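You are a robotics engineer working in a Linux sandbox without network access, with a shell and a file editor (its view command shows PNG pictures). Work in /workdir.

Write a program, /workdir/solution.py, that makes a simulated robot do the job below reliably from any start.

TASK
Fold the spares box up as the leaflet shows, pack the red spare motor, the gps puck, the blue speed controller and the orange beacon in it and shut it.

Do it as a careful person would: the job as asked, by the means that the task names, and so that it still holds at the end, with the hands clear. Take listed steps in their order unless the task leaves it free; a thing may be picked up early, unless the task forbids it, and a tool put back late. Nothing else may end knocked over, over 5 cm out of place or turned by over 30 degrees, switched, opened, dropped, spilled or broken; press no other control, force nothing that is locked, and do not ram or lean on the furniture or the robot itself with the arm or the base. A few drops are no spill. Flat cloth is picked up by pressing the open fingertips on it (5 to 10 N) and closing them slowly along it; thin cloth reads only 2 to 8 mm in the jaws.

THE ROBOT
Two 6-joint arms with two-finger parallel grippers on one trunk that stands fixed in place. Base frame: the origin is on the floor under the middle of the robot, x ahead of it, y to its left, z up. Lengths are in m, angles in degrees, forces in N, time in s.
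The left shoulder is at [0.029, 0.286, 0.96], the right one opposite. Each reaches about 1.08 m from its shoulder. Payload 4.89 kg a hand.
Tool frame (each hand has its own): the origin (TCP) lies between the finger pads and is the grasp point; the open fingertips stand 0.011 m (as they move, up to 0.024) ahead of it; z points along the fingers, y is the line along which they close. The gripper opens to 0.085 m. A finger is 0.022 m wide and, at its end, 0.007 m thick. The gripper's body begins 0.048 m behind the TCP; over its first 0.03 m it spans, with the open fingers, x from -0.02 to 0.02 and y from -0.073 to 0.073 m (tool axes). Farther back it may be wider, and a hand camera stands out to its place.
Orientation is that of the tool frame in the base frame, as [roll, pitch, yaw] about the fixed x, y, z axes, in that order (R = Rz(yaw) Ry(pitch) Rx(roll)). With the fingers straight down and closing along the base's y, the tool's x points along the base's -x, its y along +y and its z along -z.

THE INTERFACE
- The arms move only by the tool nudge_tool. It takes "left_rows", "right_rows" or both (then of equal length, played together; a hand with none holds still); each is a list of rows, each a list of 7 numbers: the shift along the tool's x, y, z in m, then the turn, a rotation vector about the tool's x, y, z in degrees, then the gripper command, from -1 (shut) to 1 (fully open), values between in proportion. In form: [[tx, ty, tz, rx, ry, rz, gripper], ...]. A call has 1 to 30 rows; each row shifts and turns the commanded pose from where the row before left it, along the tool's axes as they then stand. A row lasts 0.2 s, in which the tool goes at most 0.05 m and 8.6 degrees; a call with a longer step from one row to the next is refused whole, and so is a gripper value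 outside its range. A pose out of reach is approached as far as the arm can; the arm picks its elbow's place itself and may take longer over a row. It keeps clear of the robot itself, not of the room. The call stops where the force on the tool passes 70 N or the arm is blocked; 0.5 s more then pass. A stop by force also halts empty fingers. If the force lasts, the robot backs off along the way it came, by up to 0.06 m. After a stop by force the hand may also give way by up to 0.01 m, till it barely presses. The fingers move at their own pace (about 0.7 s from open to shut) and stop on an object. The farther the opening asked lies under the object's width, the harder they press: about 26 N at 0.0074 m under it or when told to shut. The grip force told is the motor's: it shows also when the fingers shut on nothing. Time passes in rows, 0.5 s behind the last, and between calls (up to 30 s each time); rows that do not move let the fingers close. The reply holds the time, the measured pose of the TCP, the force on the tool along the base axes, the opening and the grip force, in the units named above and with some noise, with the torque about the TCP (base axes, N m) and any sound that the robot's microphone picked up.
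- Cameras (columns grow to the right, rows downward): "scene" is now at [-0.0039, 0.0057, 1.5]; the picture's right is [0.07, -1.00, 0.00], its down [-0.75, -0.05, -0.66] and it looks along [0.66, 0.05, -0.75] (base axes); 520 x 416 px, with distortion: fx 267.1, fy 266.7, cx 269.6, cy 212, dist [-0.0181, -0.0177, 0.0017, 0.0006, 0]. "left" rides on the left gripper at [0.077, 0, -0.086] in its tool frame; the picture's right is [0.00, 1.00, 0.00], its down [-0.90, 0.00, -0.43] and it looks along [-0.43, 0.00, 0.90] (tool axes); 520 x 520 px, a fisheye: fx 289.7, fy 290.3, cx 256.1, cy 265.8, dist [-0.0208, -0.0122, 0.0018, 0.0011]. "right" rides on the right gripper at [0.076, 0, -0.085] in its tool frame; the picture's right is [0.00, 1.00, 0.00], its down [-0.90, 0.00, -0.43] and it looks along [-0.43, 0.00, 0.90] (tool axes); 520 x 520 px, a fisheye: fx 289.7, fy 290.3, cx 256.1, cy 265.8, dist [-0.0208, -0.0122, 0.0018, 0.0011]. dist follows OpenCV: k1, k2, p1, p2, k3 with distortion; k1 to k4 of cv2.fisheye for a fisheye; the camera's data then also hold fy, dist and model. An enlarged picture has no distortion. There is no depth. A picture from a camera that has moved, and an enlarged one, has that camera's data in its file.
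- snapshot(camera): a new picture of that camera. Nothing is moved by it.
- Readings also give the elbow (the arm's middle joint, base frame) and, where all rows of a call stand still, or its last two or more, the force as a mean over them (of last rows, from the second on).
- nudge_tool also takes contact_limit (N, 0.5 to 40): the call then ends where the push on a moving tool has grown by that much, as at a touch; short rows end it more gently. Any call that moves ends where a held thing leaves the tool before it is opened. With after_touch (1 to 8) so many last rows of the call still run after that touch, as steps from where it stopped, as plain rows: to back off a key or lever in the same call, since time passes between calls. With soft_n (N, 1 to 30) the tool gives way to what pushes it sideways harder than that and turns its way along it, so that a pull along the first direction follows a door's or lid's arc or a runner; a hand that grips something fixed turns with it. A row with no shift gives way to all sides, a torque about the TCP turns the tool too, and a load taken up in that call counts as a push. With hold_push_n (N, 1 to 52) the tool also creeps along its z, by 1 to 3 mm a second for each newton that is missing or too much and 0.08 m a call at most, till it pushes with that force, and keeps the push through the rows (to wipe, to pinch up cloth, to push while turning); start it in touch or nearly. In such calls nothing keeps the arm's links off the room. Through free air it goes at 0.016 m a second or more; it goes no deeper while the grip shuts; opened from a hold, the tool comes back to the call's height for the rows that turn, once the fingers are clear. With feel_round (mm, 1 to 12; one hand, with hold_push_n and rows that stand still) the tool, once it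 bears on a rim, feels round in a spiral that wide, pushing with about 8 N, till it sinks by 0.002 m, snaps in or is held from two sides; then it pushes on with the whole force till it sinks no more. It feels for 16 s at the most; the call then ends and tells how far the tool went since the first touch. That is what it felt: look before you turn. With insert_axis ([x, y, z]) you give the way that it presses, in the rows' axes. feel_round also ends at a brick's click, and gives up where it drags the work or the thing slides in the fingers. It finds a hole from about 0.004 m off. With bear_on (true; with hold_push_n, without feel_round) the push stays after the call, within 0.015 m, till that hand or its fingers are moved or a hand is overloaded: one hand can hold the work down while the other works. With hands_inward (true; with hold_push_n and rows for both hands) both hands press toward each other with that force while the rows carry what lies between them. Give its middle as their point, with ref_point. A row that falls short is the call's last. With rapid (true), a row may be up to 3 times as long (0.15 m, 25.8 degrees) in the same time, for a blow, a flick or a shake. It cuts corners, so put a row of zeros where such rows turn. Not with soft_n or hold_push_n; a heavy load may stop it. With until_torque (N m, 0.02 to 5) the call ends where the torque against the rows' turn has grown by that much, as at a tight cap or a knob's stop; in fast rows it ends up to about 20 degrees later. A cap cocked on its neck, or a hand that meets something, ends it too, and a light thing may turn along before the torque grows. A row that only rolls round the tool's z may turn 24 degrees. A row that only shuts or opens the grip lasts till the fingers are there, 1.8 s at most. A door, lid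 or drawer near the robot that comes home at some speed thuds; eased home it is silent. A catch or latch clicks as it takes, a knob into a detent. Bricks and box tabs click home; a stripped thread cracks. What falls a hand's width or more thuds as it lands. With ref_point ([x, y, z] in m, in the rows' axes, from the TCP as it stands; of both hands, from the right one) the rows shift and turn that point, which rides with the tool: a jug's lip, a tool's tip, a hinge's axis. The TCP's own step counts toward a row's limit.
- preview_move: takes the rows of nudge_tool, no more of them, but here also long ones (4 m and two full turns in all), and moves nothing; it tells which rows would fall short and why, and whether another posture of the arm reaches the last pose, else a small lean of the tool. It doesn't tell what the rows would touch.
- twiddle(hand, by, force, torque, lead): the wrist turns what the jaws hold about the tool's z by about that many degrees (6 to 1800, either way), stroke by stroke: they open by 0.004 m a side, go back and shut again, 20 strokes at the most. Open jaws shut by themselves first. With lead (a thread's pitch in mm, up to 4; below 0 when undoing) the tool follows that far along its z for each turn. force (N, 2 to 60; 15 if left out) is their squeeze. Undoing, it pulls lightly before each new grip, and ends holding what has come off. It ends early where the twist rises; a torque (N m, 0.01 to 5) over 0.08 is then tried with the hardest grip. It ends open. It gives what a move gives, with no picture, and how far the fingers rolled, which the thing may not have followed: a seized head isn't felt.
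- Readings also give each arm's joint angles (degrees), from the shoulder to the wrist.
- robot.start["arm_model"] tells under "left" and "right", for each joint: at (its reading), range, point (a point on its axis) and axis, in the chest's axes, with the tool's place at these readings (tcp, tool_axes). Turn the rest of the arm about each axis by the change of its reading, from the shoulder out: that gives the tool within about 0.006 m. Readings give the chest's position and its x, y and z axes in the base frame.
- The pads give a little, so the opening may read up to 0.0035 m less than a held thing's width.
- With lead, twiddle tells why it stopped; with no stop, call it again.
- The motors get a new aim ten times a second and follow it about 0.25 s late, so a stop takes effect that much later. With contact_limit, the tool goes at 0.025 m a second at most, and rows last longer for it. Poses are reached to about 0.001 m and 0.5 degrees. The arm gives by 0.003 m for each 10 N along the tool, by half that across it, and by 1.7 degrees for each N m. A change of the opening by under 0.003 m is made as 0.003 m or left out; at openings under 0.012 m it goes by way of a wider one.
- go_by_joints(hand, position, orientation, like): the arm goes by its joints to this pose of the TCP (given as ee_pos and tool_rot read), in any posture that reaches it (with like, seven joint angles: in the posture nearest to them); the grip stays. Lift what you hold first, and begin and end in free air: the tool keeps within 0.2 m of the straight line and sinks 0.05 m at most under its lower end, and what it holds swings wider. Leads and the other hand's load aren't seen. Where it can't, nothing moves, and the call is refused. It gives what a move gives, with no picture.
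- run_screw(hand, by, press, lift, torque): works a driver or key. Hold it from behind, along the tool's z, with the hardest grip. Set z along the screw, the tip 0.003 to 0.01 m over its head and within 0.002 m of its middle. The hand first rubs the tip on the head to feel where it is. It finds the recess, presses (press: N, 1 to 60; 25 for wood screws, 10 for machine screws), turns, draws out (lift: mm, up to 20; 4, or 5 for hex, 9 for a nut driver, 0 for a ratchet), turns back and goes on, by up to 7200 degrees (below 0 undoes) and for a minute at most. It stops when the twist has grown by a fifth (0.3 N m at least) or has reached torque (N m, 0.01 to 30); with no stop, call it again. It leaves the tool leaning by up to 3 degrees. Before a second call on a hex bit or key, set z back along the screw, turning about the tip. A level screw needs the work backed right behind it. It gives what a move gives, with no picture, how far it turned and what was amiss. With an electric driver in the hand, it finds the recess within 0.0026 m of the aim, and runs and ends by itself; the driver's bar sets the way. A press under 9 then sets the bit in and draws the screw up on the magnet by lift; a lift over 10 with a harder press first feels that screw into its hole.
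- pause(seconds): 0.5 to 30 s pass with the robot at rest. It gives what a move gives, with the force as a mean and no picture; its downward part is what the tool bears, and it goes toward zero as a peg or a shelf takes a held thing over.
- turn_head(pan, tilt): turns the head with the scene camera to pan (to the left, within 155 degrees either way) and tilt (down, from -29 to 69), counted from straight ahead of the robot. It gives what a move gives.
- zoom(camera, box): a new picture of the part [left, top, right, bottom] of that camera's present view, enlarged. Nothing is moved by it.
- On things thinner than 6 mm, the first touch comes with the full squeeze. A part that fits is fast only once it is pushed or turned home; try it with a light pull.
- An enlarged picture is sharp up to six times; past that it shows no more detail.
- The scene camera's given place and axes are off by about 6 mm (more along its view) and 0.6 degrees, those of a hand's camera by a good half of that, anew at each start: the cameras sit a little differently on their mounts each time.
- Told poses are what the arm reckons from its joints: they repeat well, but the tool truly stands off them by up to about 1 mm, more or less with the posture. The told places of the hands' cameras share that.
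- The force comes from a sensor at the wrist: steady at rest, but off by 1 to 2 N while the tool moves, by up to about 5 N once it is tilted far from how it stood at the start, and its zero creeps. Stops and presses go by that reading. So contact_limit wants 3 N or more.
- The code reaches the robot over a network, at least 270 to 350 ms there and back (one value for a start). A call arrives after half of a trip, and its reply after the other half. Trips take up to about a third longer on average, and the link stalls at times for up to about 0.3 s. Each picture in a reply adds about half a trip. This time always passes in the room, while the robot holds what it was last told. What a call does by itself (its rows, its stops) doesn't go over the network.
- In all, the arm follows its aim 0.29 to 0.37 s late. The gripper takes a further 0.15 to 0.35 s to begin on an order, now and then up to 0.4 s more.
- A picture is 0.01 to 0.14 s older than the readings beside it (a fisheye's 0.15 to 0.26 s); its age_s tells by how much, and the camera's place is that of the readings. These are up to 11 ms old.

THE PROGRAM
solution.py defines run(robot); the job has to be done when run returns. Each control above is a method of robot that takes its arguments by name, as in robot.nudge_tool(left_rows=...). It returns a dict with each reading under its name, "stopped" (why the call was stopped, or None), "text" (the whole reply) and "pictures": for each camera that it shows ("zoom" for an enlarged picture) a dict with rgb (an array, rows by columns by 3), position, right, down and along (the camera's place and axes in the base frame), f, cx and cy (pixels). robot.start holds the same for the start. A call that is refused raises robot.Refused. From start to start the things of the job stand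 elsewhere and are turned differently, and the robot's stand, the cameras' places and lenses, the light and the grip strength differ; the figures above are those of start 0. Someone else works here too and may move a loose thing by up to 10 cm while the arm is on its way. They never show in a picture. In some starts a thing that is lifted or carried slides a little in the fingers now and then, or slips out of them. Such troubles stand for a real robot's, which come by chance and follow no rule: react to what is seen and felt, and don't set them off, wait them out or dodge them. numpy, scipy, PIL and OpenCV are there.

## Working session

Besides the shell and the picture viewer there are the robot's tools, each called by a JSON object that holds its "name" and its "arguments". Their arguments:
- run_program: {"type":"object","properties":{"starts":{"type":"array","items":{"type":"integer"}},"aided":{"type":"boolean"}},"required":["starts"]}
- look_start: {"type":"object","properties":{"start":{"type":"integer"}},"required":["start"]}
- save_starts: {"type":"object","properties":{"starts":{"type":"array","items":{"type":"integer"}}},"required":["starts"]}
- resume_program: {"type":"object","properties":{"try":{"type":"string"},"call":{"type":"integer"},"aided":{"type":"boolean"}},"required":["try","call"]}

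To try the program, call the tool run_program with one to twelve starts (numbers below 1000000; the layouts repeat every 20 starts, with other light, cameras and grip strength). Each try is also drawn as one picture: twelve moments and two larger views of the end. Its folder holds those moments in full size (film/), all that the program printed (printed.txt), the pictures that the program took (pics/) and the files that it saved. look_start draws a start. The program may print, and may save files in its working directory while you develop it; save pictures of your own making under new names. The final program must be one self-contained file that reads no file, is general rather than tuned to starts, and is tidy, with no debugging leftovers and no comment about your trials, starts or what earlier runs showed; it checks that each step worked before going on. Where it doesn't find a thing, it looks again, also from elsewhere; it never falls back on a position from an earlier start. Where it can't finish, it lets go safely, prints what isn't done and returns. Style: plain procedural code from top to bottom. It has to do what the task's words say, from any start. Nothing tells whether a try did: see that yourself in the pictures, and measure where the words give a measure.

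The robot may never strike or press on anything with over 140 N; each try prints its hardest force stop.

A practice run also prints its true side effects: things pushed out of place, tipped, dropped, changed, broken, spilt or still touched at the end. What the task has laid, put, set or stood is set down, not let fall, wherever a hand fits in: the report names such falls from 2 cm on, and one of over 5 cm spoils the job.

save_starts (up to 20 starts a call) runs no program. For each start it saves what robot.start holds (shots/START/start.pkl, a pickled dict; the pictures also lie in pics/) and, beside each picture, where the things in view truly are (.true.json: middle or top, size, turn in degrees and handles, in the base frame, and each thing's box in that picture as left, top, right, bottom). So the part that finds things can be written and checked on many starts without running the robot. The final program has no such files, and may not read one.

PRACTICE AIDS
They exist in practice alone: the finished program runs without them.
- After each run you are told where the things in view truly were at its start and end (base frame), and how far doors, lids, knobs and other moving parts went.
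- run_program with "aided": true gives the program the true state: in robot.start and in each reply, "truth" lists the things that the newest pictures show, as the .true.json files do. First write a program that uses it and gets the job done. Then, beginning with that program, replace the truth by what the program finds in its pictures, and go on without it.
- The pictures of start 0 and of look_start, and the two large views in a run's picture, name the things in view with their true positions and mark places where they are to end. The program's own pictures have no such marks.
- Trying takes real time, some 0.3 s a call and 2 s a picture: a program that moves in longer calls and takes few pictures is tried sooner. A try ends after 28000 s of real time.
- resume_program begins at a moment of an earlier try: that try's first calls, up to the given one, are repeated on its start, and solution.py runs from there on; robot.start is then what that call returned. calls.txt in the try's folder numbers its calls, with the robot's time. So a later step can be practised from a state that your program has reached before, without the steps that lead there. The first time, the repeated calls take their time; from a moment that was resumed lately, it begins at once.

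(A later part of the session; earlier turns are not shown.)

{"name": "run_program", "arguments": {"starts": [200,202,203,205,206,207,208,209,210,212,215,219]}}

```text
start 200: the program ran to its end; ended at 881 s after 402 calls; force stops 0; side effects: none; picture: runs/049_start200/film.png
truly, at the start (base frame, m): spares box middle [0.698, -0.055, 0.741], turned 5.0 degrees; red spare motor middle [0.729, -0.283, 0.751], turned 52.0 degrees; spares box inside top [0.698, -0.053, 0.743], turned 5.0 degrees; gps puck middle [0.532, -0.303, 0.749], turned 104.0 degrees; blue speed controller middle [0.825, 0.25, 0.748], turned 11.0 degrees; orange beacon middle [0.528, 0.295, 0.749], turned 56.0 degrees; spares box lid flap middle [0.675, 0.233, 0.741], turned to 0.0 degrees (shut 90.0, open 0.0); spares box left lid wing middle [0.577, 0.137, 0.741], turned to 0.0 degrees (shut 90.0, open 0.0); spares box lid middle [0.683, 0.142, 0.741], turned to 0.0 degrees (shut 90.0, open 0.0); spares box right lid wing middle [0.788, 0.154, 0.741], turned to 0.0 degrees (shut 90.0, open 0.0); spares box left back ear middle [0.575, 0.037, 0.741], turned to 0.0 degrees (shut 90.0, open 0.0); spares box back wall middle [0.69, 0.046, 0.741], turned to -0.0 degrees (shut 90.0, open 0.0); spares box left front ear middle [0.591, -0.166, 0.741], turned to -0.0 degrees (shut 90.0, open 0.0); spares box right back ear middle [0.806, 0.055, 0.741], turned to 0.0 degrees (shut 90.0, open 0.0); spares box inner wall middle [0.711, -0.211, 0.741], turned to 0.0 degrees (shut 90.0, open 0.0); spares box wall top middle [0.709, -0.183, 0.741], turned to -0.0 degrees (shut 90.0, open 0.0)
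truly, at the end (base frame, m): spares box middle [0.572, -0.062, 0.741], turned 0.0 degrees; spares box wall top middle [0.572, -0.135, 0.791], turned to 87.2 degrees (shut 90.0, open 0.0); spares box front wall middle [0.572, -0.139, 0.766], turned to 89.4 degrees (shut 90.0, open 0.0); spares box inner wall middle [0.572, -0.132, 0.767], turned to 91.9 degrees (shut 90.0, open 0.0); spares box lid flap middle [0.572, -0.127, 0.769], turned to 86.7 degrees (shut 90.0, open 0.0); orange push-on propeller middle [0.607, 0.675, 0.761], turned 0.0 degrees; spares box left side middle [0.481, -0.062, 0.766], turned to 89.6 degrees (shut 90.0, open 0.0); spares box left lid wing middle [0.489, -0.058, 0.772], turned to 99.4 degrees (shut 90.0, open 0.0); green push-on propeller middle [0.657, 0.675, 0.761], turned 0.0 degrees; spares box lid middle [0.572, -0.055, 0.79], turned to 92.9 degrees (shut 90.0, open 0.0)
truly, parts that move: spares box lid flap turns from 90 (shut) to 0 (open) degrees: 0 at the start, 0 to 98.4 on the way, 86.7 at the end; spares box left lid wing turns from 90 (shut) to 0 (open) degrees: 0 at the start, 0 to 168.1 on the way, 99.4 at the end; spares box lid turns from 90 (shut) to 0 (open) degrees: 0 at the start, -0.1 to 92.9 on the way, 92.9 at the end; spares box right lid wing turns from 90 (shut) to 0 (open) degrees: 0 at the start, 0 to 167.8 on the way, 99.1 at the end; spares box left back ear turns from 90 (shut) to 0 (open) degrees: 0 at the start, -36.1 to 149.8 on the way, 89.4 at the end; spares box back wall turns from 90 (shut) to 0 (open) degrees: -0 at the start, -0.7 to 90.5 on the way, 87.5 at the end; spares box left front ear turns from 90 (shut) to 0 (open) degrees: -0 at the start, -36.2 to 148.4 on the way, 89.6 at the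 end; spares box right back ear turns from 90 (shut) to 0 (open) degrees: 0 at the start, -24 to 150.6 on the way, 89.4 at the end
It did not work to fold a side up.
While packing: stopped in row 10 (right hand): the held thing left the tool.

start 202: the program ran to its end; ended at 735 s after 334 calls; force stops 0; side effects: none; picture: runs/049_start202/film.png
truly, at the start (base frame, m): spares box middle [0.529, 0.071, 0.741], turned -176.0 degrees; red spare motor middle [0.662, -0.229, 0.751], turned 39.0 degrees; spares box inside top [0.529, 0.069, 0.743], turned -176.0 degrees; gps puck middle [0.754, -0.094, 0.749], turned -155.0 degrees; blue speed controller middle [0.755, 0.121, 0.748], turned 8.0 degrees; orange beacon middle [0.639, 0.311, 0.749], turned -103.0 degrees; spares box left lid wing middle [0.647, -0.122, 0.741], turned to 0.0 degrees (shut 90.0, open 0.0); spares box wall top middle [0.521, 0.2, 0.741], turned to -0.0 degrees (shut 90.0, open 0.0); spares box inner wall middle [0.519, 0.227, 0.741], turned to 0.0 degrees (shut 90.0, open 0.0); spares box front wall middle [0.523, 0.172, 0.741], turned to -0.0 degrees (shut 90.0, open 0.0); spares box lid middle [0.542, -0.126, 0.741], turned to 0.0 degrees (shut 90.0, open 0.0); spares box lid flap middle [0.548, -0.217, 0.741], turned to 0.0 degrees (shut 90.0, open 0.0); spares box right front ear middle [0.407, 0.166, 0.741], turned to -0.0 degrees (shut 90.0, open 0.0); spares box left front ear middle [0.638, 0.181, 0.741], turned to -0.0 degrees (shut 90.0, open 0.0); spares box left back ear middle [0.651, -0.022, 0.741], turned to 0.0 degrees (shut 90.0, open 0.0); spares box back wall middle [0.536, -0.03, 0.741], turned to -0.0 degrees (shut 90.0, open 0.0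)
truly, at the end (base frame, m): spares box inside top [0.529, 0.063, 0.743], turned 180.0 degrees; spares box wall top middle [0.529, 0.139, 0.791], turned to 88.4 degrees (shut 90.0, open 0.0); spares box front wall middle [0.529, 0.142, 0.766], turned to 89.4 degrees (shut 90.0, open 0.0); spares box inner wall middle [0.529, 0.135, 0.767], turned to 90.8 degrees (shut 90.0, open 0.0); spares box lid flap middle [0.529, 0.13, 0.769], turned to 86.6 degrees (shut 90.0, open 0.0); spares box right side middle [0.438, 0.065, 0.766], turned to 89.8 degrees (shut 90.0, open 0.0); spares box right lid wing middle [0.446, 0.061, 0.771], turned to 100.5 degrees (shut 90.0, open 0.0); spares box lid middle [0.529, 0.058, 0.79], turned to 93.0 degrees (shut 90.0, open 0.0); orange push-on propeller middle [0.557, 0.725, 0.761], turned 0.0 degrees; green push-on propeller middle [0.607, 0.725, 0.761], turned 0.0 degrees; spares box left side middle [0.621, 0.065, 0.766], turned to 89.4 degrees (shut 90.0, open 0.0)
truly, parts that move: spares box left lid wing turns from 90 (shut) to 0 (open) degrees: 0 at the start, 0 to 169 on the way, 100 at the end; spares box wall top turns from 90 (shut) to 0 (open) degrees: -0 at the start, -0 to 98.8 on the way, 88.4 at the end; spares box inner wall turns from 90 (shut) to 0 (open) degrees: 0 at the start, 0 to 108.9 on the way, 90.8 at the end; spares box front wall turns from 90 (shut) to 0 (open) degrees: -0 at the start, -0.2 to 90.8 on the way, 89.4 at the end; spares box lid turns from 90 (shut) to 0 (open) degrees: 0 at the start, -0.1 to 93 on the way, 93 at the end; spares box lid flap turns from 90 (shut) to 0 (open) degrees: 0 at the start, 0 to 98.3 on the way, 86.6 at the end; spares box right front ear turns from 90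 (shut) to 0 (open) degrees: -0 at the start, -28.7 to 150.2 on the way, 89.6 at the end; spares box left front ear turns from 90 (shut) to 0 (open) degrees: -0 at the start, -23.7 to 150.9 on the way, 89.6 at the end

start 203: the program ran to its end; ended at 811 s after 366 calls; force stops 0; side effects: none; picture: runs/049_start203/film.png
truly, at the start (base frame, m): spares box middle [0.553, 0.031, 0.741], turned -164.0 degrees; red spare motor middle [0.81, -0.299, 0.751], turned -40.0 degrees; spares box inside top [0.554, 0.03, 0.743], turned -164.0 degrees; gps puck middle [0.742, -0.265, 0.749], turned 166.0 degrees; blue speed controller middle [0.525, 0.279, 0.748], turned 13.0 degrees; orange beacon middle [0.698, 0.242, 0.749], turned -92.0 degrees; spares box lid flap middle [0.632, -0.247, 0.741], turned to 0.0 degrees (shut 90.0, open 0.0); spares box lid middle [0.607, -0.159, 0.741], turned to 0.0 degrees (shut 90.0, open 0.0); spares box right lid wing middle [0.506, -0.19, 0.741], turned to 0.0 degrees (shut 90.0, open 0.0); spares box left front ear middle [0.637, 0.161, 0.741], turned to -0.0 degrees (shut 90.0, open 0.0); spares box left lid wing middle [0.709, -0.133, 0.741], turned to 0.0 degrees (shut 90.0, open 0.0); spares box inner wall middle [0.511, 0.182, 0.741], turned to -0.0 degrees (shut 90.0, open 0.0); spares box wall top middle [0.518, 0.156, 0.741], turned to -0.0 degrees (shut 90.0, open 0.0); spares box front wall middle [0.526, 0.129, 0.741], turned to -0.0 degrees (shut 90.0, open 0.0); spares box back wall middle [0.581, -0.066, 0.741], turned to -0.0 degrees (shut 90.0, open 0.0); spares box left side middle [0.665, 0.063, 0.741], turned to 0.0 degrees (shut 90.0, open 0.0)
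truly, at the end (base frame, m): spares box middle [0.576, 0.039, 0.741], turned 180.0 degrees; spares box inside top [0.576, 0.038, 0.743], turned 180.0 degrees; spares box wall top middle [0.577, 0.113, 0.791], turned to 85.1 degrees (shut 90.0, open 0.0); spares box front wall middle [0.577, 0.116, 0.766], turned to 89.4 degrees (shut 90.0, open 0.0); spares box inner wall middle [0.577, 0.109, 0.767], turned to 94.1 degrees (shut 90.0, open 0.0); spares box lid flap middle [0.577, 0.105, 0.769], turned to 86.5 degrees (shut 90.0, open 0.0); orange push-on propeller middle [0.607, 0.675, 0.761], turned 0.0 degrees; green push-on propeller middle [0.657, 0.675, 0.761], turned 0.0 degrees; spares box right side middle [0.484, 0.04, 0.766], turned to 89.4 degrees (shut 90.0, open 0.0); spares box right lid wing middle [0.492, 0.036, 0.771], turned to 99.9 degrees (shut 90.0, open 0.0); spares box lid middle [0.576, 0.032, 0.79], turned to 93.2 degrees (shut 90.0, open 0.0)
truly, parts that move: spares box lid flap turns from 90 (shut) to 0 (open) degrees: 0 at the start, 0 to 97.2 on the way, 86.5 at the end; spares box lid turns from 90 (shut) to 0 (open) degrees: 0 at the start, -0.1 to 93.2 on the way, 93.2 at the end; spares box right lid wing turns from 90 (shut) to 0 (open) degrees: 0 at the start, 0 to 168.9 on the way, 99.9 at the end; spares box left front ear turns from 90 (shut) to 0 (open) degrees: -0 at the start, -27 to 150.2 on the way, 89.6 at the end; spares box left lid wing turns from 90 (shut) to 0 (open) degrees: 0 at the start, 0 to 171.3 on the way, 101.2 at the end; spares box inner wall turns from 90 (shut) to 0 (open) degrees: -0 at the start, -0 to 109.4 on the way, 94.1 at the end; spares box wall top turns from 90 (shut) to 0 (open) degrees: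 -0 at the start, -0 to 91.8 on the way, 85.1 at the end; spares box front wall turns from 90 (shut) to 0 (open) degrees: -0 at the start, -0.1 to 91.2 on the way, 89.4 at the end
While packing: stopped in row 6 (left hand): the held thing left the tool.

start 205: the program ran to its end; ended at 837 s after 378 calls; force stops 0; side effects: none; picture: runs/049_start205/film.png
truly, at the start (base frame, m): spares box middle [0.529, 0.059, 0.741], turned -175.0 degrees; red spare motor middle [0.683, -0.253, 0.751], turned 150.0 degrees; spares box inside top [0.529, 0.057, 0.743], turned -175.0 degrees; gps puck middle [0.581, -0.299, 0.749], turned 162.0 degrees; blue speed controller middle [0.661, 0.3, 0.748], turned 162.0 degrees; orange beacon middle [0.711, 0.162, 0.749], turned 106.0 degrees; spares box lid flap middle [0.556, -0.229, 0.741], turned to 0.0 degrees (shut 90.0, open 0.0); spares box lid middle [0.548, -0.138, 0.741], turned to 0.0 degrees (shut 90.0, open 0.0); spares box left lid wing middle [0.653, -0.131, 0.741], turned to 0.0 degrees (shut 90.0, open 0.0); spares box inner wall middle [0.514, 0.215, 0.741], turned to -0.0 degrees (shut 90.0, open 0.0); spares box left front ear middle [0.635, 0.172, 0.741], turned to -0.0 degrees (shut 90.0, open 0.0); spares box wall top middle [0.516, 0.187, 0.741], turned to -0.0 degrees (shut 90.0, open 0.0); spares box back wall middle [0.538, -0.042, 0.741], turned to -0.0 degrees (shut 90.0, open 0.0); spares box right lid wing middle [0.443, -0.151, 0.741], turned to 0.0 degrees (shut 90.0, open 0.0); spares box left back ear middle [0.654, -0.03, 0.741], turned to 0.0 degrees (shut 90.0, open 0.0); spares box front wall middle [0.519, 0.16, 0.741], turned to -0.0 degrees (shut 90.0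, open 0.0)
truly, at the end (base frame, m): spares box middle [0.492, 0.116, 0.741], turned -175.0 degrees; spares box wall top middle [0.485, 0.189, 0.791], turned to 87.2 degrees (shut 90.0, open 0.0); spares box front wall middle [0.485, 0.192, 0.766], turned to 89.4 degrees (shut 90.0, open 0.0); spares box inner wall middle [0.486, 0.185, 0.767], turned to 92.0 degrees (shut 90.0, open 0.0); spares box lid flap middle [0.486, 0.181, 0.769], turned to 86.7 degrees (shut 90.0, open 0.0); spares box lid middle [0.492, 0.109, 0.79], turned to 93.0 degrees (shut 90.0, open 0.0); orange push-on propeller middle [0.507, 0.675, 0.761], turned 0.0 degrees; spares box right lid wing middle [0.409, 0.104, 0.771], turned to 100.5 degrees (shut 90.0, open 0.0); green push-on propeller middle [0.557, 0.675, 0.761], turned 0.0 degrees; spares box right side middle [0.4, 0.107, 0.766], turned to 89.3 degrees (shut 90.0, open 0.0); spares box left side middle [0.583, 0.124, 0.766], turned to 89.3 degrees (shut 90.0, open 0.0); green push-on propeller middle [0.607, 0.675, 0.761], turned 0.0 degrees; orange push-on propeller middle [0.657, 0.675, 0.761], turned 0.0 degrees; propeller board middle [0.647, 0.675, 0.754], turned -90.0 degrees; gps mast middle [0.777, 0.617, 0.79], turned 90.0 degrees; spares box back wall middle [0.499, 0.038, 0.766], turned to 87.5 degrees (shut 90.0, open 0.0)
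truly, parts that move: spares box lid flap turns from 90 (shut) to 0 (open) degrees: 0 at the start, 0 to 98.6 on the way, 86.7 at the end; spares box lid turns from 90 (shut) to 0 (open) degrees: 0 at the start, -1.8 to 93 on the way, 93 at the end; spares box left lid wing turns from 90 (shut) to 0 (open) degrees: 0 at the start, 0 to 169.5 on the way, 100.1 at the end; spares box inner wall turns from 90 (shut) to 0 (open) degrees: -0 at the start, -0 to 108.2 on the way, 92 at the end; spares box left front ear turns from 90 (shut) to 0 (open) degrees: -0 at the start, -24.3 to 148.9 on the way, 89.6 at the end; spares box wall top turns from 90 (shut) to 0 (open) degrees: -0 at the start, -0 to 98.9 on the way, 87.2 at the end; spares box back wall turns from 90 (shut) to 0 (open) degrees: -0 at the start, -0.7 to 90.5 on the way, 87.5 at the end; spares box right lid wing turns from 90 (shut) to 0 (open) degrees: 0 at the start, 0 to 170 on the way, 100.5 at the end
While packing: the grip missed the red spare motor.
While packing: stopped in row 12 (right hand): the held thing left the tool.
While trying to shut the lid: the box is not to be seen.
It did not work to shut the lid.

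start 206: the program ran to its end; ended at 1013 s after 480 calls; force stops 0; side effects: none; picture: runs/049_start206/film.png
truly, at the start (base frame, m): spares box middle [0.461, -0.039, 0.741], turned 149.0 degrees; red spare motor middle [0.598, -0.256, 0.751], turned -74.0 degrees; spares box inside top [0.461, -0.041, 0.743], turned 149.0 degrees; gps puck middle [0.732, -0.276, 0.749], turned 4.0 degrees; blue speed controller middle [0.605, 0.256, 0.748], turned 28.0 degrees; orange beacon middle [0.663, 0.155, 0.749], turned 29.0 degrees; spares box left back ear middle [0.508, -0.186, 0.741], turned to 0.0 degrees (shut 90.0, open 0.0); spares box left lid wing middle [0.447, -0.265, 0.741], turned to 0.0 degrees (shut 90.0, open 0.0); spares box left side middle [0.561, -0.1, 0.741], turned to 0.0 degrees (shut 90.0, open 0.0); spares box lid middle [0.359, -0.207, 0.741], turned to -0.0 degrees (shut 90.0, open 0.0); spares box back wall middle [0.409, -0.126, 0.741], turned to -0.0 degrees (shut 90.0, open 0.0); spares box lid flap middle [0.311, -0.285, 0.741], turned to 0.0 degrees (shut 90.0, open 0.0); spares box inner wall middle [0.543, 0.095, 0.741], turned to -0.0 degrees (shut 90.0, open 0.0); gps mast middle [0.777, 0.517, 0.79], turned 90.0 degrees; spares box wall top middle [0.529, 0.071, 0.741], turned to -0.0 degrees (shut 90.0, open 0.0); spares box left front ear middle [0.614, -0.012, 0.741], turned to -0.0 degrees (shut 90.0, open 0.0)
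truly, at the end (base frame, m): spares box middle [0.508, 0.032, 0.741], turned -180.0 degrees; orange push-on propeller middle [0.507, 0.575, 0.761], turned 0.0 degrees; green push-on propeller middle [0.557, 0.575, 0.761], turned 0.0 degrees; green push-on propeller middle [0.607, 0.575, 0.761], turned 0.0 degrees; orange push-on propeller middle [0.657, 0.575, 0.761], turned 0.0 degrees; spares box wall top middle [0.508, 0.105, 0.791], turned to 86.1 degrees (shut 90.0, open 0.0); propeller board middle [0.647, 0.575, 0.754], turned -90.0 degrees; gold thumb nut middle [0.712, 0.515, 0.759], turned 90.0 degrees; spares box front wall middle [0.508, 0.109, 0.766], turned to 89.4 degrees (shut 90.0, open 0.0); spares box inner wall middle [0.508, 0.102, 0.767], turned to 93.0 degrees (shut 90.0, open 0.0); spares box lid flap middle [0.508, 0.097, 0.769], turned to 86.6 degrees (shut 90.0, open 0.0); gps mast middle [0.777, 0.517, 0.79], turned 90.0 degrees; gold thumb nut middle [0.712, 0.573, 0.759], turned 90.0 degrees; spares box back wall middle [0.509, -0.046, 0.766], turned to 87.5 degrees (shut 90.0, open 0.0); spares box lid middle [0.508, 0.025, 0.79], turned to 93.0 degrees (shut 90.0, open 0.0); nose camera middle [0.777, 0.579, 0.763], turned -90.0 degrees
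truly, parts that move: spares box left back ear turns from 90 (shut) to 0 (open) degrees: 0 at the start, -29.5 to 148 on the way, 89.4 at the end; spares box left lid wing turns from 90 (shut) to 0 (open) degrees: 0 at the start, 0 to 168.6 on the way, 99.6 at the end; spares box left side turns from 90 (shut) to 0 (open) degrees: 0 at the start, 0 to 147.2 on the way, 89 at the end; spares box lid turns from 90 (shut) to 0 (open) degrees: -0 at the start, -0.1 to 93 on the way, 93 at the end; spares box back wall turns from 90 (shut) to 0 (open) degrees: -0 at the start, -0.6 to 90.5 on the way, 87.5 at the end; spares box lid flap turns from 90 (shut) to 0 (open) degrees: 0 at the start, 0 to 97.8 on the way, 86.6 at the end; spares box inner wall turns from 90 (shut) to 0 (open) degrees: -0 at the start, -0 to 109.8 on the way, 93 at the end; spares box wall top turns from 90 (shut) to 0 (open) degrees: -0 at the start, -0 to 98.7 on the way, 86.1 at the end
It did not work to tuck the inner wall in.

start 207: the program ran to its end; ended at 760 s after 352 calls; force stops 0; side effects: none; picture: runs/049_start207/film.png
truly, at the start (base frame, m): spares box middle [0.55, 0.036, 0.741], turned 167.0 degrees; red spare motor middle [0.389, -0.318, 0.751], turned -168.0 degrees; spares box inside top [0.549, 0.034, 0.743], turned 167.0 degrees; gps puck middle [0.617, -0.285, 0.749], turned -74.0 degrees; blue speed controller middle [0.422, 0.277, 0.748], turned 177.0 degrees; orange beacon middle [0.578, 0.277, 0.749], turned 126.0 degrees; spares box inner wall middle [0.585, 0.188, 0.741], turned to -0.0 degrees (shut 90.0, open 0.0); spares box wall top middle [0.578, 0.162, 0.741], turned to -0.0 degrees (shut 90.0, open 0.0); spares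 box front wall middle [0.572, 0.134, 0.741], turned to -0.0 degrees (shut 90.0, open 0.0); spares box right front ear middle [0.459, 0.161, 0.741], turned to -0.0 degrees (shut 90.0, open 0.0); spares box left front ear middle [0.686, 0.11, 0.741], turned to -0.0 degrees (shut 90.0, open 0.0); spares box left lid wing middle [0.608, -0.183, 0.741], turned to 0.0 degrees (shut 90.0, open 0.0); spares box right side middle [0.436, 0.061, 0.741], turned to 0.0 degrees (shut 90.0, open 0.0); light switch rocker middle [0.986, -0.35, 1.193], turned to 7.0 degrees (shut -7.0, open 7.0); spares box left side middle [0.663, 0.01, 0.741], turned to 0.0 degrees (shut 90.0, open 0.0); spares box lid flap middle [0.486, -0.246, 0.741], turned to 0.0 degrees (shut 90.0, open 0.0)
truly, at the end (base frame, m): spares box middle [0.511, 0.057, 0.741], turned -179.0 degrees; spares box wall top middle [0.51, 0.131, 0.791], turned to 87.7 degrees (shut 90.0, open 0.0); spares box front wall middle [0.51, 0.134, 0.766], turned to 89.4 degrees (shut 90.0, open 0.0); spares box inner wall middle [0.51, 0.127, 0.767], turned to 91.5 degrees (shut 90.0, open 0.0); spares box lid flap middle [0.51, 0.122, 0.769], turned to 86.7 degrees (shut 90.0, open 0.0); orange push-on propeller middle [0.507, 0.675, 0.761], turned 0.0 degrees; green push-on propeller middle [0.557, 0.675, 0.761], turned 0.0 degrees; green push-on propeller middle [0.607, 0.675, 0.761], turned 0.0 degrees; spares box lid middle [0.511, 0.05, 0.79], turned to 92.9 degrees (shut 90.0, open 0.0); spares box right lid wing middle [0.427, 0.052, 0.771], turned to 99.1 degrees (shut 90.0, open 0.0); spares box right side middle [0.42, 0.056, 0.766], turned to 89.6 degrees (shut 90.0, open 0.0); orange push-on propeller middle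 [0.657, 0.675, 0.761], turned 0.0 degrees; propeller board middle [0.647, 0.675, 0.754], turned -90.0 degrees; gps mast middle [0.777, 0.617, 0.79], turned 90.0 degrees; spares box left side middle [0.603, 0.059, 0.766], turned to 89.7 degrees (shut 90.0, open 0.0)
truly, parts that move: spares box inner wall turns from 90 (shut) to 0 (open) degrees: -0 at the start, -0 to 109.2 on the way, 91.5 at the end; spares box wall top turns from 90 (shut) to 0 (open) degrees: -0 at the start, -0 to 98.8 on the way, 87.7 at the end; spares box front wall turns from 90 (shut) to 0 (open) degrees: -0 at the start, -0.2 to 90.7 on the way, 89.4 at the end; spares box right front ear turns from 90 (shut) to 0 (open) degrees: -0 at the start, -27.9 to 151.3 on the way, 89.6 at the end; spares box left front ear turns from 90 (shut) to 0 (open) degrees: -0 at the start, -27.9 to 148.5 on the way, 89.6 at the end; spares box left lid wing turns from 90 (shut) to 0 (open) degrees: 0 at the start, 0 to 169.6 on the way, 100.2 at the end; spares box right side turns from 90 (shut) to 0 (open) degrees: 0 at the start, 0 to 146.6 on the way, 89.6 at the end; light switch rocker turns from -7 (shut) to 7 (open) degrees: 7 at the start, 7 to 7 on the way, 7 at the end

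start 208: the program ran to its end; ended at 826 s after 371 calls; force stops 0; side effects: none; picture: runs/049_start208/film.png
truly, at the start (base frame, m): spares box middle [0.57, 0.116, 0.741], turned 8.0 degrees; red spare motor middle [0.592, -0.108, 0.751], turned -3.0 degrees; spares box inside top [0.569, 0.117, 0.743], turned 8.0 degrees; gps puck middle [0.759, -0.136, 0.749], turned 88.0 degrees; blue speed controller middle [0.745, 0.323, 0.748], turned -34.0 degrees; orange beacon middle [0.756, 0.1, 0.749], turned -1.0 degrees; spares box right lid wing middle [0.647, 0.329, 0.741], turned to 0.0 degrees (shut 90.0, open 0.0); spares box lid middle [0.543, 0.311, 0.741], turned to 0.0 degrees (shut 90.0, open 0.0); spares box lid flap middle [0.53, 0.402, 0.741], turned to 0.0 degrees (shut 90.0, open 0.0); spares box right back ear middle [0.671, 0.231, 0.741], turned to 0.0 degrees (shut 90.0, open 0.0); spares box back wall middle [0.556, 0.216, 0.741], turned to 0.0 degrees (shut 90.0, open 0.0); spares box inner wall middle [0.591, -0.039, 0.741], turned to 0.0 degrees (shut 90.0, open 0.0); spares box left lid wing middle [0.438, 0.3, 0.741], turned to 0.0 degrees (shut 90.0, open 0.0); spares box wall top middle [0.587, -0.012, 0.741], turned to -0.0 degrees (shut 90.0, open 0.0); spares box front wall middle [0.583, 0.015, 0.741], turned to -0.0 degrees (shut 90.0, open 0.0); spares box right side middle [0.685, 0.131, 0.741], turned to 0.0 degrees (shut 90.0, open 0.0)
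truly, at the end (base frame, m): spares box wall top middle [0.524, -0.14, 0.791], turned to 88.3 degrees (shut 90.0, open 0.0); spares box front wall middle [0.524, -0.143, 0.766], turned to 89.4 degrees (shut 90.0, open 0.0); spares box inner wall middle [0.524, -0.136, 0.767], turned to 90.8 degrees (shut 90.0, open 0.0); spares box lid flap middle [0.524, -0.131, 0.769], turned to 86.5 degrees (shut 90.0, open 0.0); spares box lid middle [0.525, -0.059, 0.79], turned to 93.2 degrees (shut 90.0, open 0.0); spares box left side middle [0.433, -0.066, 0.766], turned to 89.7 degrees (shut 90.0, open 0.0); spares box left lid wing middle [0.441, -0.061, 0.771], turned to 99.5 degrees (shut 90.0, open 0.0); orange push-on propeller middle [0.557, 0.725, 0.761], turned 0.0 degrees; green push-on propeller middle [0.607, 0.725, 0.761], turned 0.0 degrees; spares box right side middle [0.616, -0.067, 0.766], turned to 89.4 degrees (shut 90.0, open 0.0)
truly, parts that move: spares box right lid wing turns from 90 (shut) to 0 (open) degrees: 0 at the start, 0 to 169.5 on the way, 100.1 at the end; spares box lid turns from 90 (shut) to 0 (open) degrees: 0 at the start, -0.1 to 93.2 on the way, 93.2 at the end; spares box lid flap turns from 90 (shut) to 0 (open) degrees: 0 at the start, 0 to 97.2 on the way, 86.5 at the end; spares box right back ear turns from 90 (shut) to 0 (open) degrees: 0 at the start, -23.8 to 148.3 on the way, 89.4 at the end; spares box back wall turns from 90 (shut) to 0 (open) degrees: 0 at the start, -0.6 to 90.5 on the way, 87.5 at the end; spares box inner wall turns from 90 (shut) to 0 (open) degrees: 0 at the start, 0 to 108.6 on the way, 90.8 at the end; spares box left lid wing turns from 90 (shut) to 0 (open) degrees: 0 at the start, 0 to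 168.3 on the way, 99.5 at the end; spares box wall top turns from 90 (shut) to 0 (open) degrees: -0 at the start, -0.1 to 98.7 on the way, 88.3 at the end

start 209: the program ran to its end; ended at 824 s after 385 calls; force stops 0; side effects: none; picture: runs/049_start209/film.png
truly, at the start (base frame, m): spares box middle [0.491, -0.018, 0.741], turned -43.0 degrees; red spare motor middle [0.483, -0.307, 0.751], turned -82.0 degrees; spares box inside top [0.492, -0.017, 0.743], turned -43.0 degrees; gps puck middle [0.632, -0.209, 0.749], turned 79.0 degrees; blue speed controller middle [0.404, 0.239, 0.748], turned 14.0 degrees; orange beacon middle [0.576, 0.293, 0.749], turned 73.0 degrees; spares box right front ear middle [0.507, -0.172, 0.741], turned to -0.0 degrees (shut 90.0, open 0.0); spares box right side middle [0.576, -0.097, 0.741], turned to 0.0 degrees (shut 90.0, open 0.0); spares box lid flap middle [0.687, 0.194, 0.741], turned to 0.0 degrees (shut 90.0, open 0.0); spares box left lid wing middle [0.55, 0.201, 0.741], turned to 0.0 degrees (shut 90.0, open 0.0); spares box lid middle [0.625, 0.127, 0.741], turned to 0.0 degrees (shut 90.0, open 0.0); box leaflet middle [0.844, -0.089, 0.873], turned -97.0 degrees; spares box right back ear middle [0.645, -0.023, 0.741], turned to 0.0 degrees (shut 90.0, open 0.0); spares box front wall middle [0.422, -0.092, 0.741], turned to -0.0 degrees (shut 90.0, open 0.0); spares box wall top middle [0.403, -0.113, 0.741], turned to -0.0 degrees (shut 90.0, open 0.0); spares box inner wall middle [0.385, -0.133, 0.741], turned to 0.0 degrees (shut 90.0, open 0.0)
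truly, at the end (base frame, m): spares box middle [0.511, -0.022, 0.741], turned 0.0 degrees; orange push-on propeller middle [0.507, 0.675, 0.761], turned 0.0 degrees; spares box wall top middle [0.511, -0.096, 0.791], turned to 88.4 degrees (shut 90.0, open 0.0); green push-on propeller middle [0.557, 0.675, 0.761], turned 0.0 degrees; spares box front wall middle [0.511, -0.099, 0.766], turned to 89.4 degrees (shut 90.0, open 0.0); spares box inner wall middle [0.511, -0.092, 0.767], turned to 90.8 degrees (shut 90.0, open 0.0); spares box lid flap middle [0.511, -0.087, 0.768], turned to 86.4 degrees (shut 90.0, open 0.0); green push-on propeller middle [0.607, 0.675, 0.761], turned 0.0 degrees; orange push-on propeller middle [0.657, 0.675, 0.761], turned 0.0 degrees; spares box left back ear middle [0.446, 0.051, 0.766], turned to 89.4 degrees (shut 90.0, open 0.0); spares box back wall middle [0.511, 0.056, 0.766], turned to 87.5 degrees (shut 90.0, open 0.0); propeller board middle [0.647, 0.675, 0.754], turned -90.0 degrees; gps mast middle [0.777, 0.617, 0.79], turned 90.0 degrees; spares box lid middle [0.511, -0.015, 0.789], turned to 93.3 degrees (shut 90.0, open 0.0); spares box left side middle [0.419, -0.022, 0.766], turned to 89.4 degrees (shut 90.0, open 0.0); spares box left lid wing middle [0.427, -0.018, 0.771], turned to 101.1 degrees (shut 90.0, open 0.0)
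truly, parts that move: spares box right front ear turns from 90 (shut) to 0 (open) degrees: -0 at the start, -27.9 to 150 on the way, 89.6 at the end; spares box right side turns from 90 (shut) to 0 (open) degrees: 0 at the start, 0 to 146.6 on the way, 89.2 at the end; spares box lid flap turns from 90 (shut) to 0 (open) degrees: 0 at the start, 0 to 96.1 on the way, 86.4 at the end; spares box left lid wing turns from 90 (shut) to 0 (open) degrees: 0 at the start, 0 to 171 on the way, 101.1 at the end; spares box lid turns from 90 (shut) to 0 (open) degrees: 0 at the start, -0.1 to 93.3 on the way, 93.3 at the end; spares box right back ear turns from 90 (shut) to 0 (open) degrees: 0 at the start, -27.9 to 147.8 on the way, 89.4 at the end; spares box front wall turns from 90 (shut) to 0 (open) degrees: -0 at the start, -0.2 to 90.9 on the way, 89.4 at the end; spares box wall top turns from 90 (shut) to 0 (open) degrees: -0 at the start, -0 to 98.8 on the way, 88.4 at the end

start 210: the program ran to its end; ended at 856 s after 379 calls; force stops 0; side effects: none; picture: runs/049_start210/film.png
truly, at the start (base frame, m): spares box middle [0.6, 0.118, 0.741], turned -166.0 degrees; red spare motor middle [0.47, -0.177, 0.751], turned 29.0 degrees; spares box inside top [0.6, 0.117, 0.743], turned -166.0 degrees; gps puck middle [0.548, -0.283, 0.749], turned 141.0 degrees; blue speed controller middle [0.792, 0.065, 0.748], turned 31.0 degrees; orange beacon middle [0.722, 0.331, 0.749], turned -89.0 degrees; spares box lid flap middle [0.67, -0.162, 0.741], turned to 0.0 degrees (shut 90.0, open 0.0); spares box right lid wing middle [0.546, -0.102, 0.741], turned to 0.0 degrees (shut 90.0, open 0.0); spares box inner wall middle [0.562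, 0.27, 0.741], turned to 0.0 degrees (shut 90.0, open 0.0); spares box wall top middle [0.568, 0.244, 0.741], turned to -0.0 degrees (shut 90.0, open 0.0); spares box front wall middle [0.575, 0.216, 0.741], turned to -0.0 degrees (shut 90.0, open 0.0); spares box lid middle [0.647, -0.073, 0.741], turned to 0.0 degrees (shut 90.0, open 0.0); spares box right front ear middle [0.462, 0.189, 0.741], turned to -0.0 degrees (shut 90.0, open 0.0); spares box left front ear middle [0.687, 0.246, 0.741], turned to -0.0 degrees (shut 90.0, open 0.0); spares box right side middle [0.487, 0.09, 0.741], turned to 0.0 degrees (shut 90.0, open 0.0); spares box right back ear middle [0.512, -0.008, 0.741], turned to 0.0 degrees (shut 90.0, open 0.0)
truly, at the end (base frame, m): spares box inside top [0.576, 0.096, 0.743], turned 180.0 degrees; spares box wall top middle [0.576, 0.171, 0.791], turned to 88.1 degrees (shut 90.0, open 0.0); spares box front wall middle [0.576, 0.174, 0.766], turned to 89.4 degrees (shut 90.0, open 0.0); spares box inner wall middle [0.576, 0.167, 0.767], turned to 91.1 degrees (shut 90.0, open 0.0); spares box lid flap middle [0.576, 0.163, 0.769], turned to 86.7 degrees (shut 90.0, open 0.0); spares box right side middle [0.484, 0.098, 0.766], turned to 89.6 degrees (shut 90.0, open 0.0); spares box right lid wing middle [0.492, 0.094, 0.771], turned to 99.8 degrees (shut 90.0, open 0.0); spares box lid middle [0.576, 0.091, 0.79], turned to 93.0 degrees (shut 90.0, open 0.0); orange push-on propeller middle [0.607, 0.675, 0.761], turned 0.0 degrees; green push-on propeller middle [0.657, 0.675, 0.761], turned 0.0 degrees; spares box left lid wing middle [0.66, 0.093, 0.771], turned to 100.0 degrees (shut 90.0, open 0.0); spares box left side middle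 [0.668, 0.097, 0.766], turned to 89.6 degrees (shut 90.0, open 0.0); spares box right back ear middle [0.512, 0.024, 0.766], turned to 89.4 degrees (shut 90.0, open 0.0)
truly, parts that move: spares box lid flap turns from 90 (shut) to 0 (open) degrees: 0 at the start, 0 to 98.5 on the way, 86.7 at the end; spares box right lid wing turns from 90 (shut) to 0 (open) degrees: 0 at the start, 0 to 168.7 on the way, 99.8 at the end; spares box inner wall turns from 90 (shut) to 0 (open) degrees: 0 at the start, 0 to 109.2 on the way, 91.1 at the end; spares box wall top turns from 90 (shut) to 0 (open) degrees: -0 at the start, -0 to 98.7 on the way, 88.1 at the end; spares box front wall turns from 90 (shut) to 0 (open) degrees: -0 at the start, -0.2 to 90.7 on the way, 89.4 at the end; spares box lid turns from 90 (shut) to 0 (open) degrees: 0 at the start, -0.1 to 93 on the way, 93 at the end; spares box right front ear turns from 90 (shut) to 0 (open) degrees: -0 at the start, -27.9 to 152.3 on the way, 89.6 at the end; spares box left front ear turns from 90 (shut) to 0 (open) degrees: -0 at the start, -27.9 to 148.8 on the way, 89.6 at the end
While packing: the grip missed the blue speed controller.

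start 212: the program ran to its end; ended at 802 s after 388 calls; force stops 0; side effects: none; picture: runs/049_start212/film.png
truly, at the start (base frame, m): spares box middle [0.529, 0.009, 0.741], turned 151.0 degrees; red spare motor middle [0.711, -0.118, 0.751], turned -83.0 degrees; spares box inside top [0.528, 0.008, 0.743], turned 151.0 degrees; gps puck middle [0.68, -0.202, 0.749], turned 151.0 degrees; blue speed controller middle [0.635, 0.275, 0.748], turned -95.0 degrees; orange beacon middle [0.721, 0.15, 0.749], turned -177.0 degrees; spares box left lid wing middle [0.522, -0.217, 0.741], turned to 0.0 degrees (shut 90.0, open 0.0); spares box left back ear middle [0.58, -0.136, 0.741], turned to 0.0 degrees (shut 90.0, open 0.0); spares box inner wall middle [0.606, 0.145, 0.741], turned to -0.0 degrees (shut 90.0, open 0.0); spares box lid middle [0.432, -0.163, 0.741], turned to -0.0 degrees (shut 90.0, open 0.0); spares box wall top middle [0.592, 0.122, 0.741], turned to -0.0 degrees (shut 90.0, open 0.0); spares box right front ear middle [0.478, 0.155, 0.741], turned to -0.0 degrees (shut 90.0, open 0.0); spares box lid flap middle [0.387, -0.242, 0.741], turned to 0.0 degrees (shut 90.0, open 0.0); spares box front wall middle [0.579, 0.097, 0.741], turned to -0.0 degrees (shut 90.0, open 0.0); spares box back wall middle [0.479, -0.079, 0.741], turned to -0.0 degrees (shut 90.0, open 0.0); spares box left side middle [0.63, -0.048, 0.741], turned to 0.0 degrees (shut 90.0, open 0.0)
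truly, at the end (base frame, m): spares box middle [0.519, 0.07, 0.741], turned -179.0 degrees; spares box inside top [0.519, 0.068, 0.743], turned -179.0 degrees; spares box wall top middle [0.517, 0.144, 0.791], turned to 87.8 degrees (shut 90.0, open 0.0); spares box front wall middle [0.517, 0.147, 0.766], turned to 89.4 degrees (shut 90.0, open 0.0); spares box inner wall middle [0.517, 0.14, 0.767], turned to 91.3 degrees (shut 90.0, open 0.0); spares box lid flap middle [0.518, 0.135, 0.769], turned to 86.6 degrees (shut 90.0, open 0.0); orange push-on propeller middle [0.557, 0.675, 0.761], turned 0.0 degrees; green push-on propeller middle [0.607, 0.675, 0.761], turned 0.0 degrees; spares box lid middle [0.519, 0.063, 0.79], turned to 93.1 degrees (shut 90.0, open 0.0); spares box right lid wing middle [0.435, 0.064, 0.771], turned to 100.3 degrees (shut 90.0, open 0.0); spares box right side middle [0.427, 0.068, 0.766], turned to 89.6 degrees (shut 90.0, open 0.0); green push-on propeller middle [0.657, 0.675, 0.761], turned 0.0 degrees; spares box left side middle [0.611, 0.072, 0.766], turned to 89.6 degrees (shut 90.0, open 0.0); gold thumb nut middle [0.762, 0.615, 0.759], turned 90.0 degrees
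truly, parts that move: spares box left lid wing turns from 90 (shut) to 0 (open) degrees: 0 at the start, 0 to 168.3 on the way, 99.5 at the end; spares box left back ear turns from 90 (shut) to 0 (open) degrees: 0 at the start, -27.9 to 150.2 on the way, 89.4 at the end; spares box inner wall turns from 90 (shut) to 0 (open) degrees: -0 at the start, -0 to 108.7 on the way, 91.3 at the end; spares box lid turns from 90 (shut) to 0 (open) degrees: -0 at the start, -0.1 to 93.1 on the way, 93.1 at the end; spares box wall top turns from 90 (shut) to 0 (open) degrees: -0 at the start, -0 to 98.9 on the way, 87.8 at the end; spares box right front ear turns from 90 (shut) to 0 (open) degrees: -0 at the start, -27.9 to 151.6 on the way, 89.6 at the end; spares box lid flap turns from 90 (shut) to 0 (open) degrees: 0 at the start, 0 to 98.7 on the way, 86.6 at the end; spares box front wall turns from 90 (shut) to 0 (open) degrees: -0 at the start, -0.2 to 90.8 on the way, 89.4 at the end

start 215: the program ran to its end; ended at 834 s after 377 calls; force stops 0; side effects: none; picture: runs/049_start215/film.png
truly, at the start (base frame, m): spares box middle [0.502, -0.007, 0.741], turned 151.0 degrees; red spare motor middle [0.713, -0.203, 0.751], turned 39.0 degrees; spares box inside top [0.501, -0.009, 0.743], turned 151.0 degrees; gps puck middle [0.638, -0.186, 0.749], turned -41.0 degrees; blue speed controller middle [0.683, 0.219, 0.748], turned -36.0 degrees; orange beacon middle [0.708, 0.129, 0.749], turned 16.0 degrees; spares box inner wall middle [0.577, 0.13, 0.741], turned to 0.0 degrees (shut 90.0, open 0.0); spares box wall top middle [0.564, 0.106, 0.741], turned to -0.0 degrees (shut 90.0, open 0.0); spares box right front ear middle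 [0.449, 0.138, 0.741], turned to -0.0 degrees (shut 90.0, open 0.0); box leaflet middle [0.877, -0.115, 0.873], turned -88.0 degrees; spares box front wall middle [0.55, 0.081, 0.741], turned to -0.0 degrees (shut 90.0, open 0.0); spares box left back ear middle [0.555, -0.151, 0.741], turned to 0.0 degrees (shut 90.0, open 0.0); spares box left lid wing middle [0.499, -0.234, 0.741], turned to 0.0 degrees (shut 90.0, open 0.0); spares box right side middle [0.4, 0.048, 0.741], turned to 0.0 degrees (shut 90.0, open 0.0); spares box left front ear middle [0.653, 0.027, 0.741], turned to -0.0 degrees (shut 90.0, open 0.0); spares box left side middle [0.604, -0.063, 0.741], turned to 0.0 degrees (shut 90.0, open 0.0)
truly, at the end (base frame, m): spares box middle [0.509, 0.032, 0.741], turned -180.0 degrees; orange push-on propeller middle [0.507, 0.575, 0.761], turned 0.0 degrees; green push-on propeller middle [0.557, 0.575, 0.761], turned 0.0 degrees; green push-on propeller middle [0.607, 0.575, 0.761], turned 0.0 degrees; orange push-on propeller middle [0.657, 0.575, 0.761], turned 0.0 degrees; spares box wall top middle [0.508, 0.105, 0.791], turned to 88.1 degrees (shut 90.0, open 0.0); propeller board middle [0.647, 0.575, 0.754], turned -90.0 degrees; gold thumb nut middle [0.712, 0.515, 0.759], turned 90.0 degrees; spares box front wall middle [0.508, 0.109, 0.766], turned to 89.4 degrees (shut 90.0, open 0.0); spares box inner wall middle [0.508, 0.101, 0.767], turned to 91.1 degrees (shut 90.0, open 0.0); spares box lid flap middle [0.508, 0.097, 0.769], turned to 86.6 degrees (shut 90.0, open 0.0); gps mast middle [0.777, 0.517, 0.79], turned 90.0 degrees; spares box back wall middle [0.509, -0.046, 0.766], turned to 87.5 degrees (shut 90.0, open 0.0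); spares box lid middle [0.509, 0.025, 0.79], turned to 93.0 degrees (shut 90.0, open 0.0); spares box right side middle [0.417, 0.031, 0.766], turned to 89.4 degrees (shut 90.0, open 0.0); spares box right lid wing middle [0.425, 0.027, 0.771], turned to 99.4 degrees (shut 90.0, open 0.0)
truly, parts that move: spares box inner wall turns from 90 (shut) to 0 (open) degrees: 0 at the start, 0 to 108.6 on the way, 91.1 at the end; spares box wall top turns from 90 (shut) to 0 (open) degrees: -0 at the start, -0 to 98.9 on the way, 88.1 at the end; spares box right front ear turns from 90 (shut) to 0 (open) degrees: -0 at the start, -27.9 to 149.8 on the way, 89.6 at the end; spares box front wall turns from 90 (shut) to 0 (open) degrees: -0 at the start, -0.2 to 90.8 on the way, 89.4 at the end; spares box left back ear turns from 90 (shut) to 0 (open) degrees: 0 at the start, -26.7 to 149.1 on the way, 89.4 at the end; spares box left lid wing turns from 90 (shut) to 0 (open) degrees: 0 at the start, 0 to 170.6 on the way, 100.7 at the end; spares box right side turns from 90 (shut) to 0 (open) degrees: 0 at the start, 0 to 146.6 on the way, 89.4 at the end; spares box left front ear turns from 90 (shut) to 0 (open) degrees: -0 at the start, -26.7 to 151.7 on the way, 89.6 at the end

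start 219: the program ran to its end; ended at 838 s after 372 calls; force stops 0; side effects: none; picture: runs/049_start219/film.png
truly, at the start (base frame, m): spares box middle [0.555, 0.05, 0.741], turned 159.0 degrees; red spare motor middle [0.76, -0.301, 0.751], turned 37.0 degrees; spares box inside top [0.554, 0.048, 0.743], turned 159.0 degrees; gps puck middle [0.498, -0.317, 0.749], turned 129.0 degrees; blue speed controller middle [0.767, 0.253, 0.748], turned -25.0 degrees; orange beacon middle [0.664, 0.276, 0.749], turned 19.0 degrees; spares box right front ear middle [0.484, 0.187, 0.741], turned to -0.0 degrees (shut 90.0, open 0.0); spares box wall top middle [0.602, 0.17, 0.741], turned to -0.0 degrees (shut 90.0, open 0.0); spares box inner wall middle [0.612, 0.195, 0.741], turned to -0.0 degrees (shut 90.0, open 0.0); spares box front wall middle [0.592, 0.144, 0.741], turned to -0.0 degrees (shut 90.0, open 0.0); spares box left lid wing middle [0.58, -0.176, 0.741], turned to 0.0 degrees (shut 90.0, open 0.0); spares box right side middle [0.447, 0.092, 0.741], turned to 0.0 degrees (shut 90.0, open 0.0); spares box left back ear middle [0.626, -0.087, 0.741], turned to 0.0 degrees (shut 90.0, open 0.0); spares box lid flap middle [0.45, -0.219, 0.741], turned to 0.0 degrees (shut 90.0, open 0.0); spares box left front ear middle [0.7, 0.103, 0.741], turned to -0.0 degrees (shut 90.0, open 0.0); spares box lid middle [0.483, -0.134, 0.741], turned to -0.0 degrees (shut 90.0, open 0.0)
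truly, at the end (base frame, m): spares box wall top middle [0.573, 0.126, 0.791], turned to 87.5 degrees (shut 90.0, open 0.0); spares box front wall middle [0.573, 0.129, 0.766], turned to 89.4 degrees (shut 90.0, open 0.0); spares box inner wall middle [0.573, 0.122, 0.767], turned to 91.7 degrees (shut 90.0, open 0.0); spares box lid flap middle [0.573, 0.117, 0.769], turned to 86.7 degrees (shut 90.0, open 0.0); orange push-on propeller middle [0.607, 0.675, 0.761], turned 0.0 degrees; green push-on propeller middle [0.657, 0.675, 0.761], turned 0.0 degrees; spares box right side middle [0.481, 0.052, 0.766], turned to 89.7 degrees (shut 90.0, open 0.0); spares box right lid wing middle [0.489, 0.048, 0.772], turned to 100.3 degrees (shut 90.0, open 0.0); spares box lid middle [0.573, 0.045, 0.79], turned to 92.9 degrees (shut 90.0, open 0.0)
truly, parts that move: spares box right front ear turns from 90 (shut) to 0 (open) degrees: -0 at the start, -28.8 to 149.5 on the way, 89.6 at the end; spares box wall top turns from 90 (shut) to 0 (open) degrees: -0 at the start, -0 to 98.9 on the way, 87.5 at the end; spares box inner wall turns from 90 (shut) to 0 (open) degrees: -0 at the start, -0 to 108.5 on the way, 91.7 at the end; spares box front wall turns from 90 (shut) to 0 (open) degrees: -0 at the start, -0.2 to 90.7 on the way, 89.4 at the end; spares box left lid wing turns from 90 (shut) to 0 (open) degrees: 0 at the start, 0 to 167.8 on the way, 99 at the end; spares box right side turns from 90 (shut) to 0 (open) degrees: 0 at the start, 0 to 147 on the way, 89.7 at the end; spares box left back ear turns from 90 (shut) to 0 (open) degrees: 0 at the start, -22.4 to 149.2 on the way, 89.4 at the end; spares box lid flap turns from 90 (shut) to 0 (open) degrees: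 0 at the start, 0 to 95.5 on the way, 86.7 at the end
It did not work to fold a side up.
```

```bash
cd /workdir; ls runs/049_start200 runs/049_start200/film; ls runs/049_start200/pics | grep png | tail -40 | tr '\n' ' '; tail -45 runs/049_start200/calls.txt | tr '\n' ';'; cat dev/mont.py
```

```text
runs/049_start200:
calls.txt
film
film.png
pics
printed.txt
solution.py

runs/049_start200/film:
00_0s.png
01_36s.png
02_61s.png
03_99s.png
04_143s.png
05_203s.png
06_264s.png
07_372s.png
08_517s.png
09_684s.png
10_759s.png
11_881s.png
297_left.png 298_right.png 300_zoom.png 316_zoom.png 317_left.png 318_right.png 320_zoom.png 335_zoom.png 336_left.png 337_right.png 339_zoom.png 348_zoom.png 349_left.png 350_right.png 352_zoom.png 353_right.png 355_zoom.png 357_right.png 364_zoom.png 365_right.png 368_zoom.png 370_right.png 380_zoom.png 381_right.png 383_zoom.png 386_right.png 396_zoom.png 397_right.png 399_zoom.png 401_left.png 413_zoom.png 414_right.png 416_zoom.png 418_left.png 429_zoom.png 430_right.png 432_zoom.png 451_zoom.png 452_left.png 453_right.png 358 772.7 s nudge_tool;359 775.0 s nudge_tool;360 777.4 s nudge_tool;361 778.9 s nudge_tool;362 783.5 s nudge_tool;363 783.8 s zoom;364 784.3 s snapshot;365 788.2 s nudge_tool;366 788.5 s zoom;367 792.3 s nudge_tool;368 792.6 s snapshot;369 794.0 s nudge_tool;370 795.3 s nudge_tool;371 797.5 s nudge_tool;372 800.3 s nudge_tool;373 807.4 s nudge_tool;374 810.0 s nudge_tool;375 812.7 s nudge_tool;376 814.3 s nudge_tool;377 818.9 s nudge_tool;378 819.2 s zoom;379 819.7 s snapshot;380 822.6 s nudge_tool;381 822.9 s zoom;382 825.5 s nudge_tool;383 827.8 s nudge_tool;384 829.2 s nudge_tool;385 835.5 s nudge_tool;386 837.5 s nudge_tool;387 840.9 s nudge_tool;388 843.6 s nudge_tool;389 847.0 s nudge_tool;390 849.4 s nudge_tool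;391 851.0 s nudge_tool;392 853.4 s nudge_tool;393 855.3 s nudge_tool;394 857.5 s nudge_tool;395 866.3 s pause;396 868.3 s nudge_tool;397 870.3 s nudge_tool;398 875.0 s nudge_tool;399 875.3 s zoom;400 875.8 s snapshot;401 876.3 s snapshot;402 880.6 s nudge_tool;import sys,glob
from PIL import Image, ImageDraw
def mont(files,out,cols=3,size=520):
    rows=(len(files)+cols-1)//cols
    ims=[Image.open(f).convert('RGB') for f in files]
    h=max(int(i.size[1]*size/i.size[0]) for i in ims)
    W=Image.new('RGB',(cols*size,rows*h))
    for k,(f,im) in enumerate(zip(files,ims)):
        im=im.resize((size,int(im.size[1]*size/im.size[0])),Image.LANCZOS)
        ImageDraw.Draw(im).text((3,3),f.split('/')[-1],fill=(255,255,0))
        W.paste(im,((k%cols)*size,(k//cols)*h))
    W.save(out)
if __name__=='__main__':
    cols=int(sys.argv[1]); size=int(sys.argv[2]); mont(sys.argv[3:],'/workdir/pics/m.png',cols,size)
```

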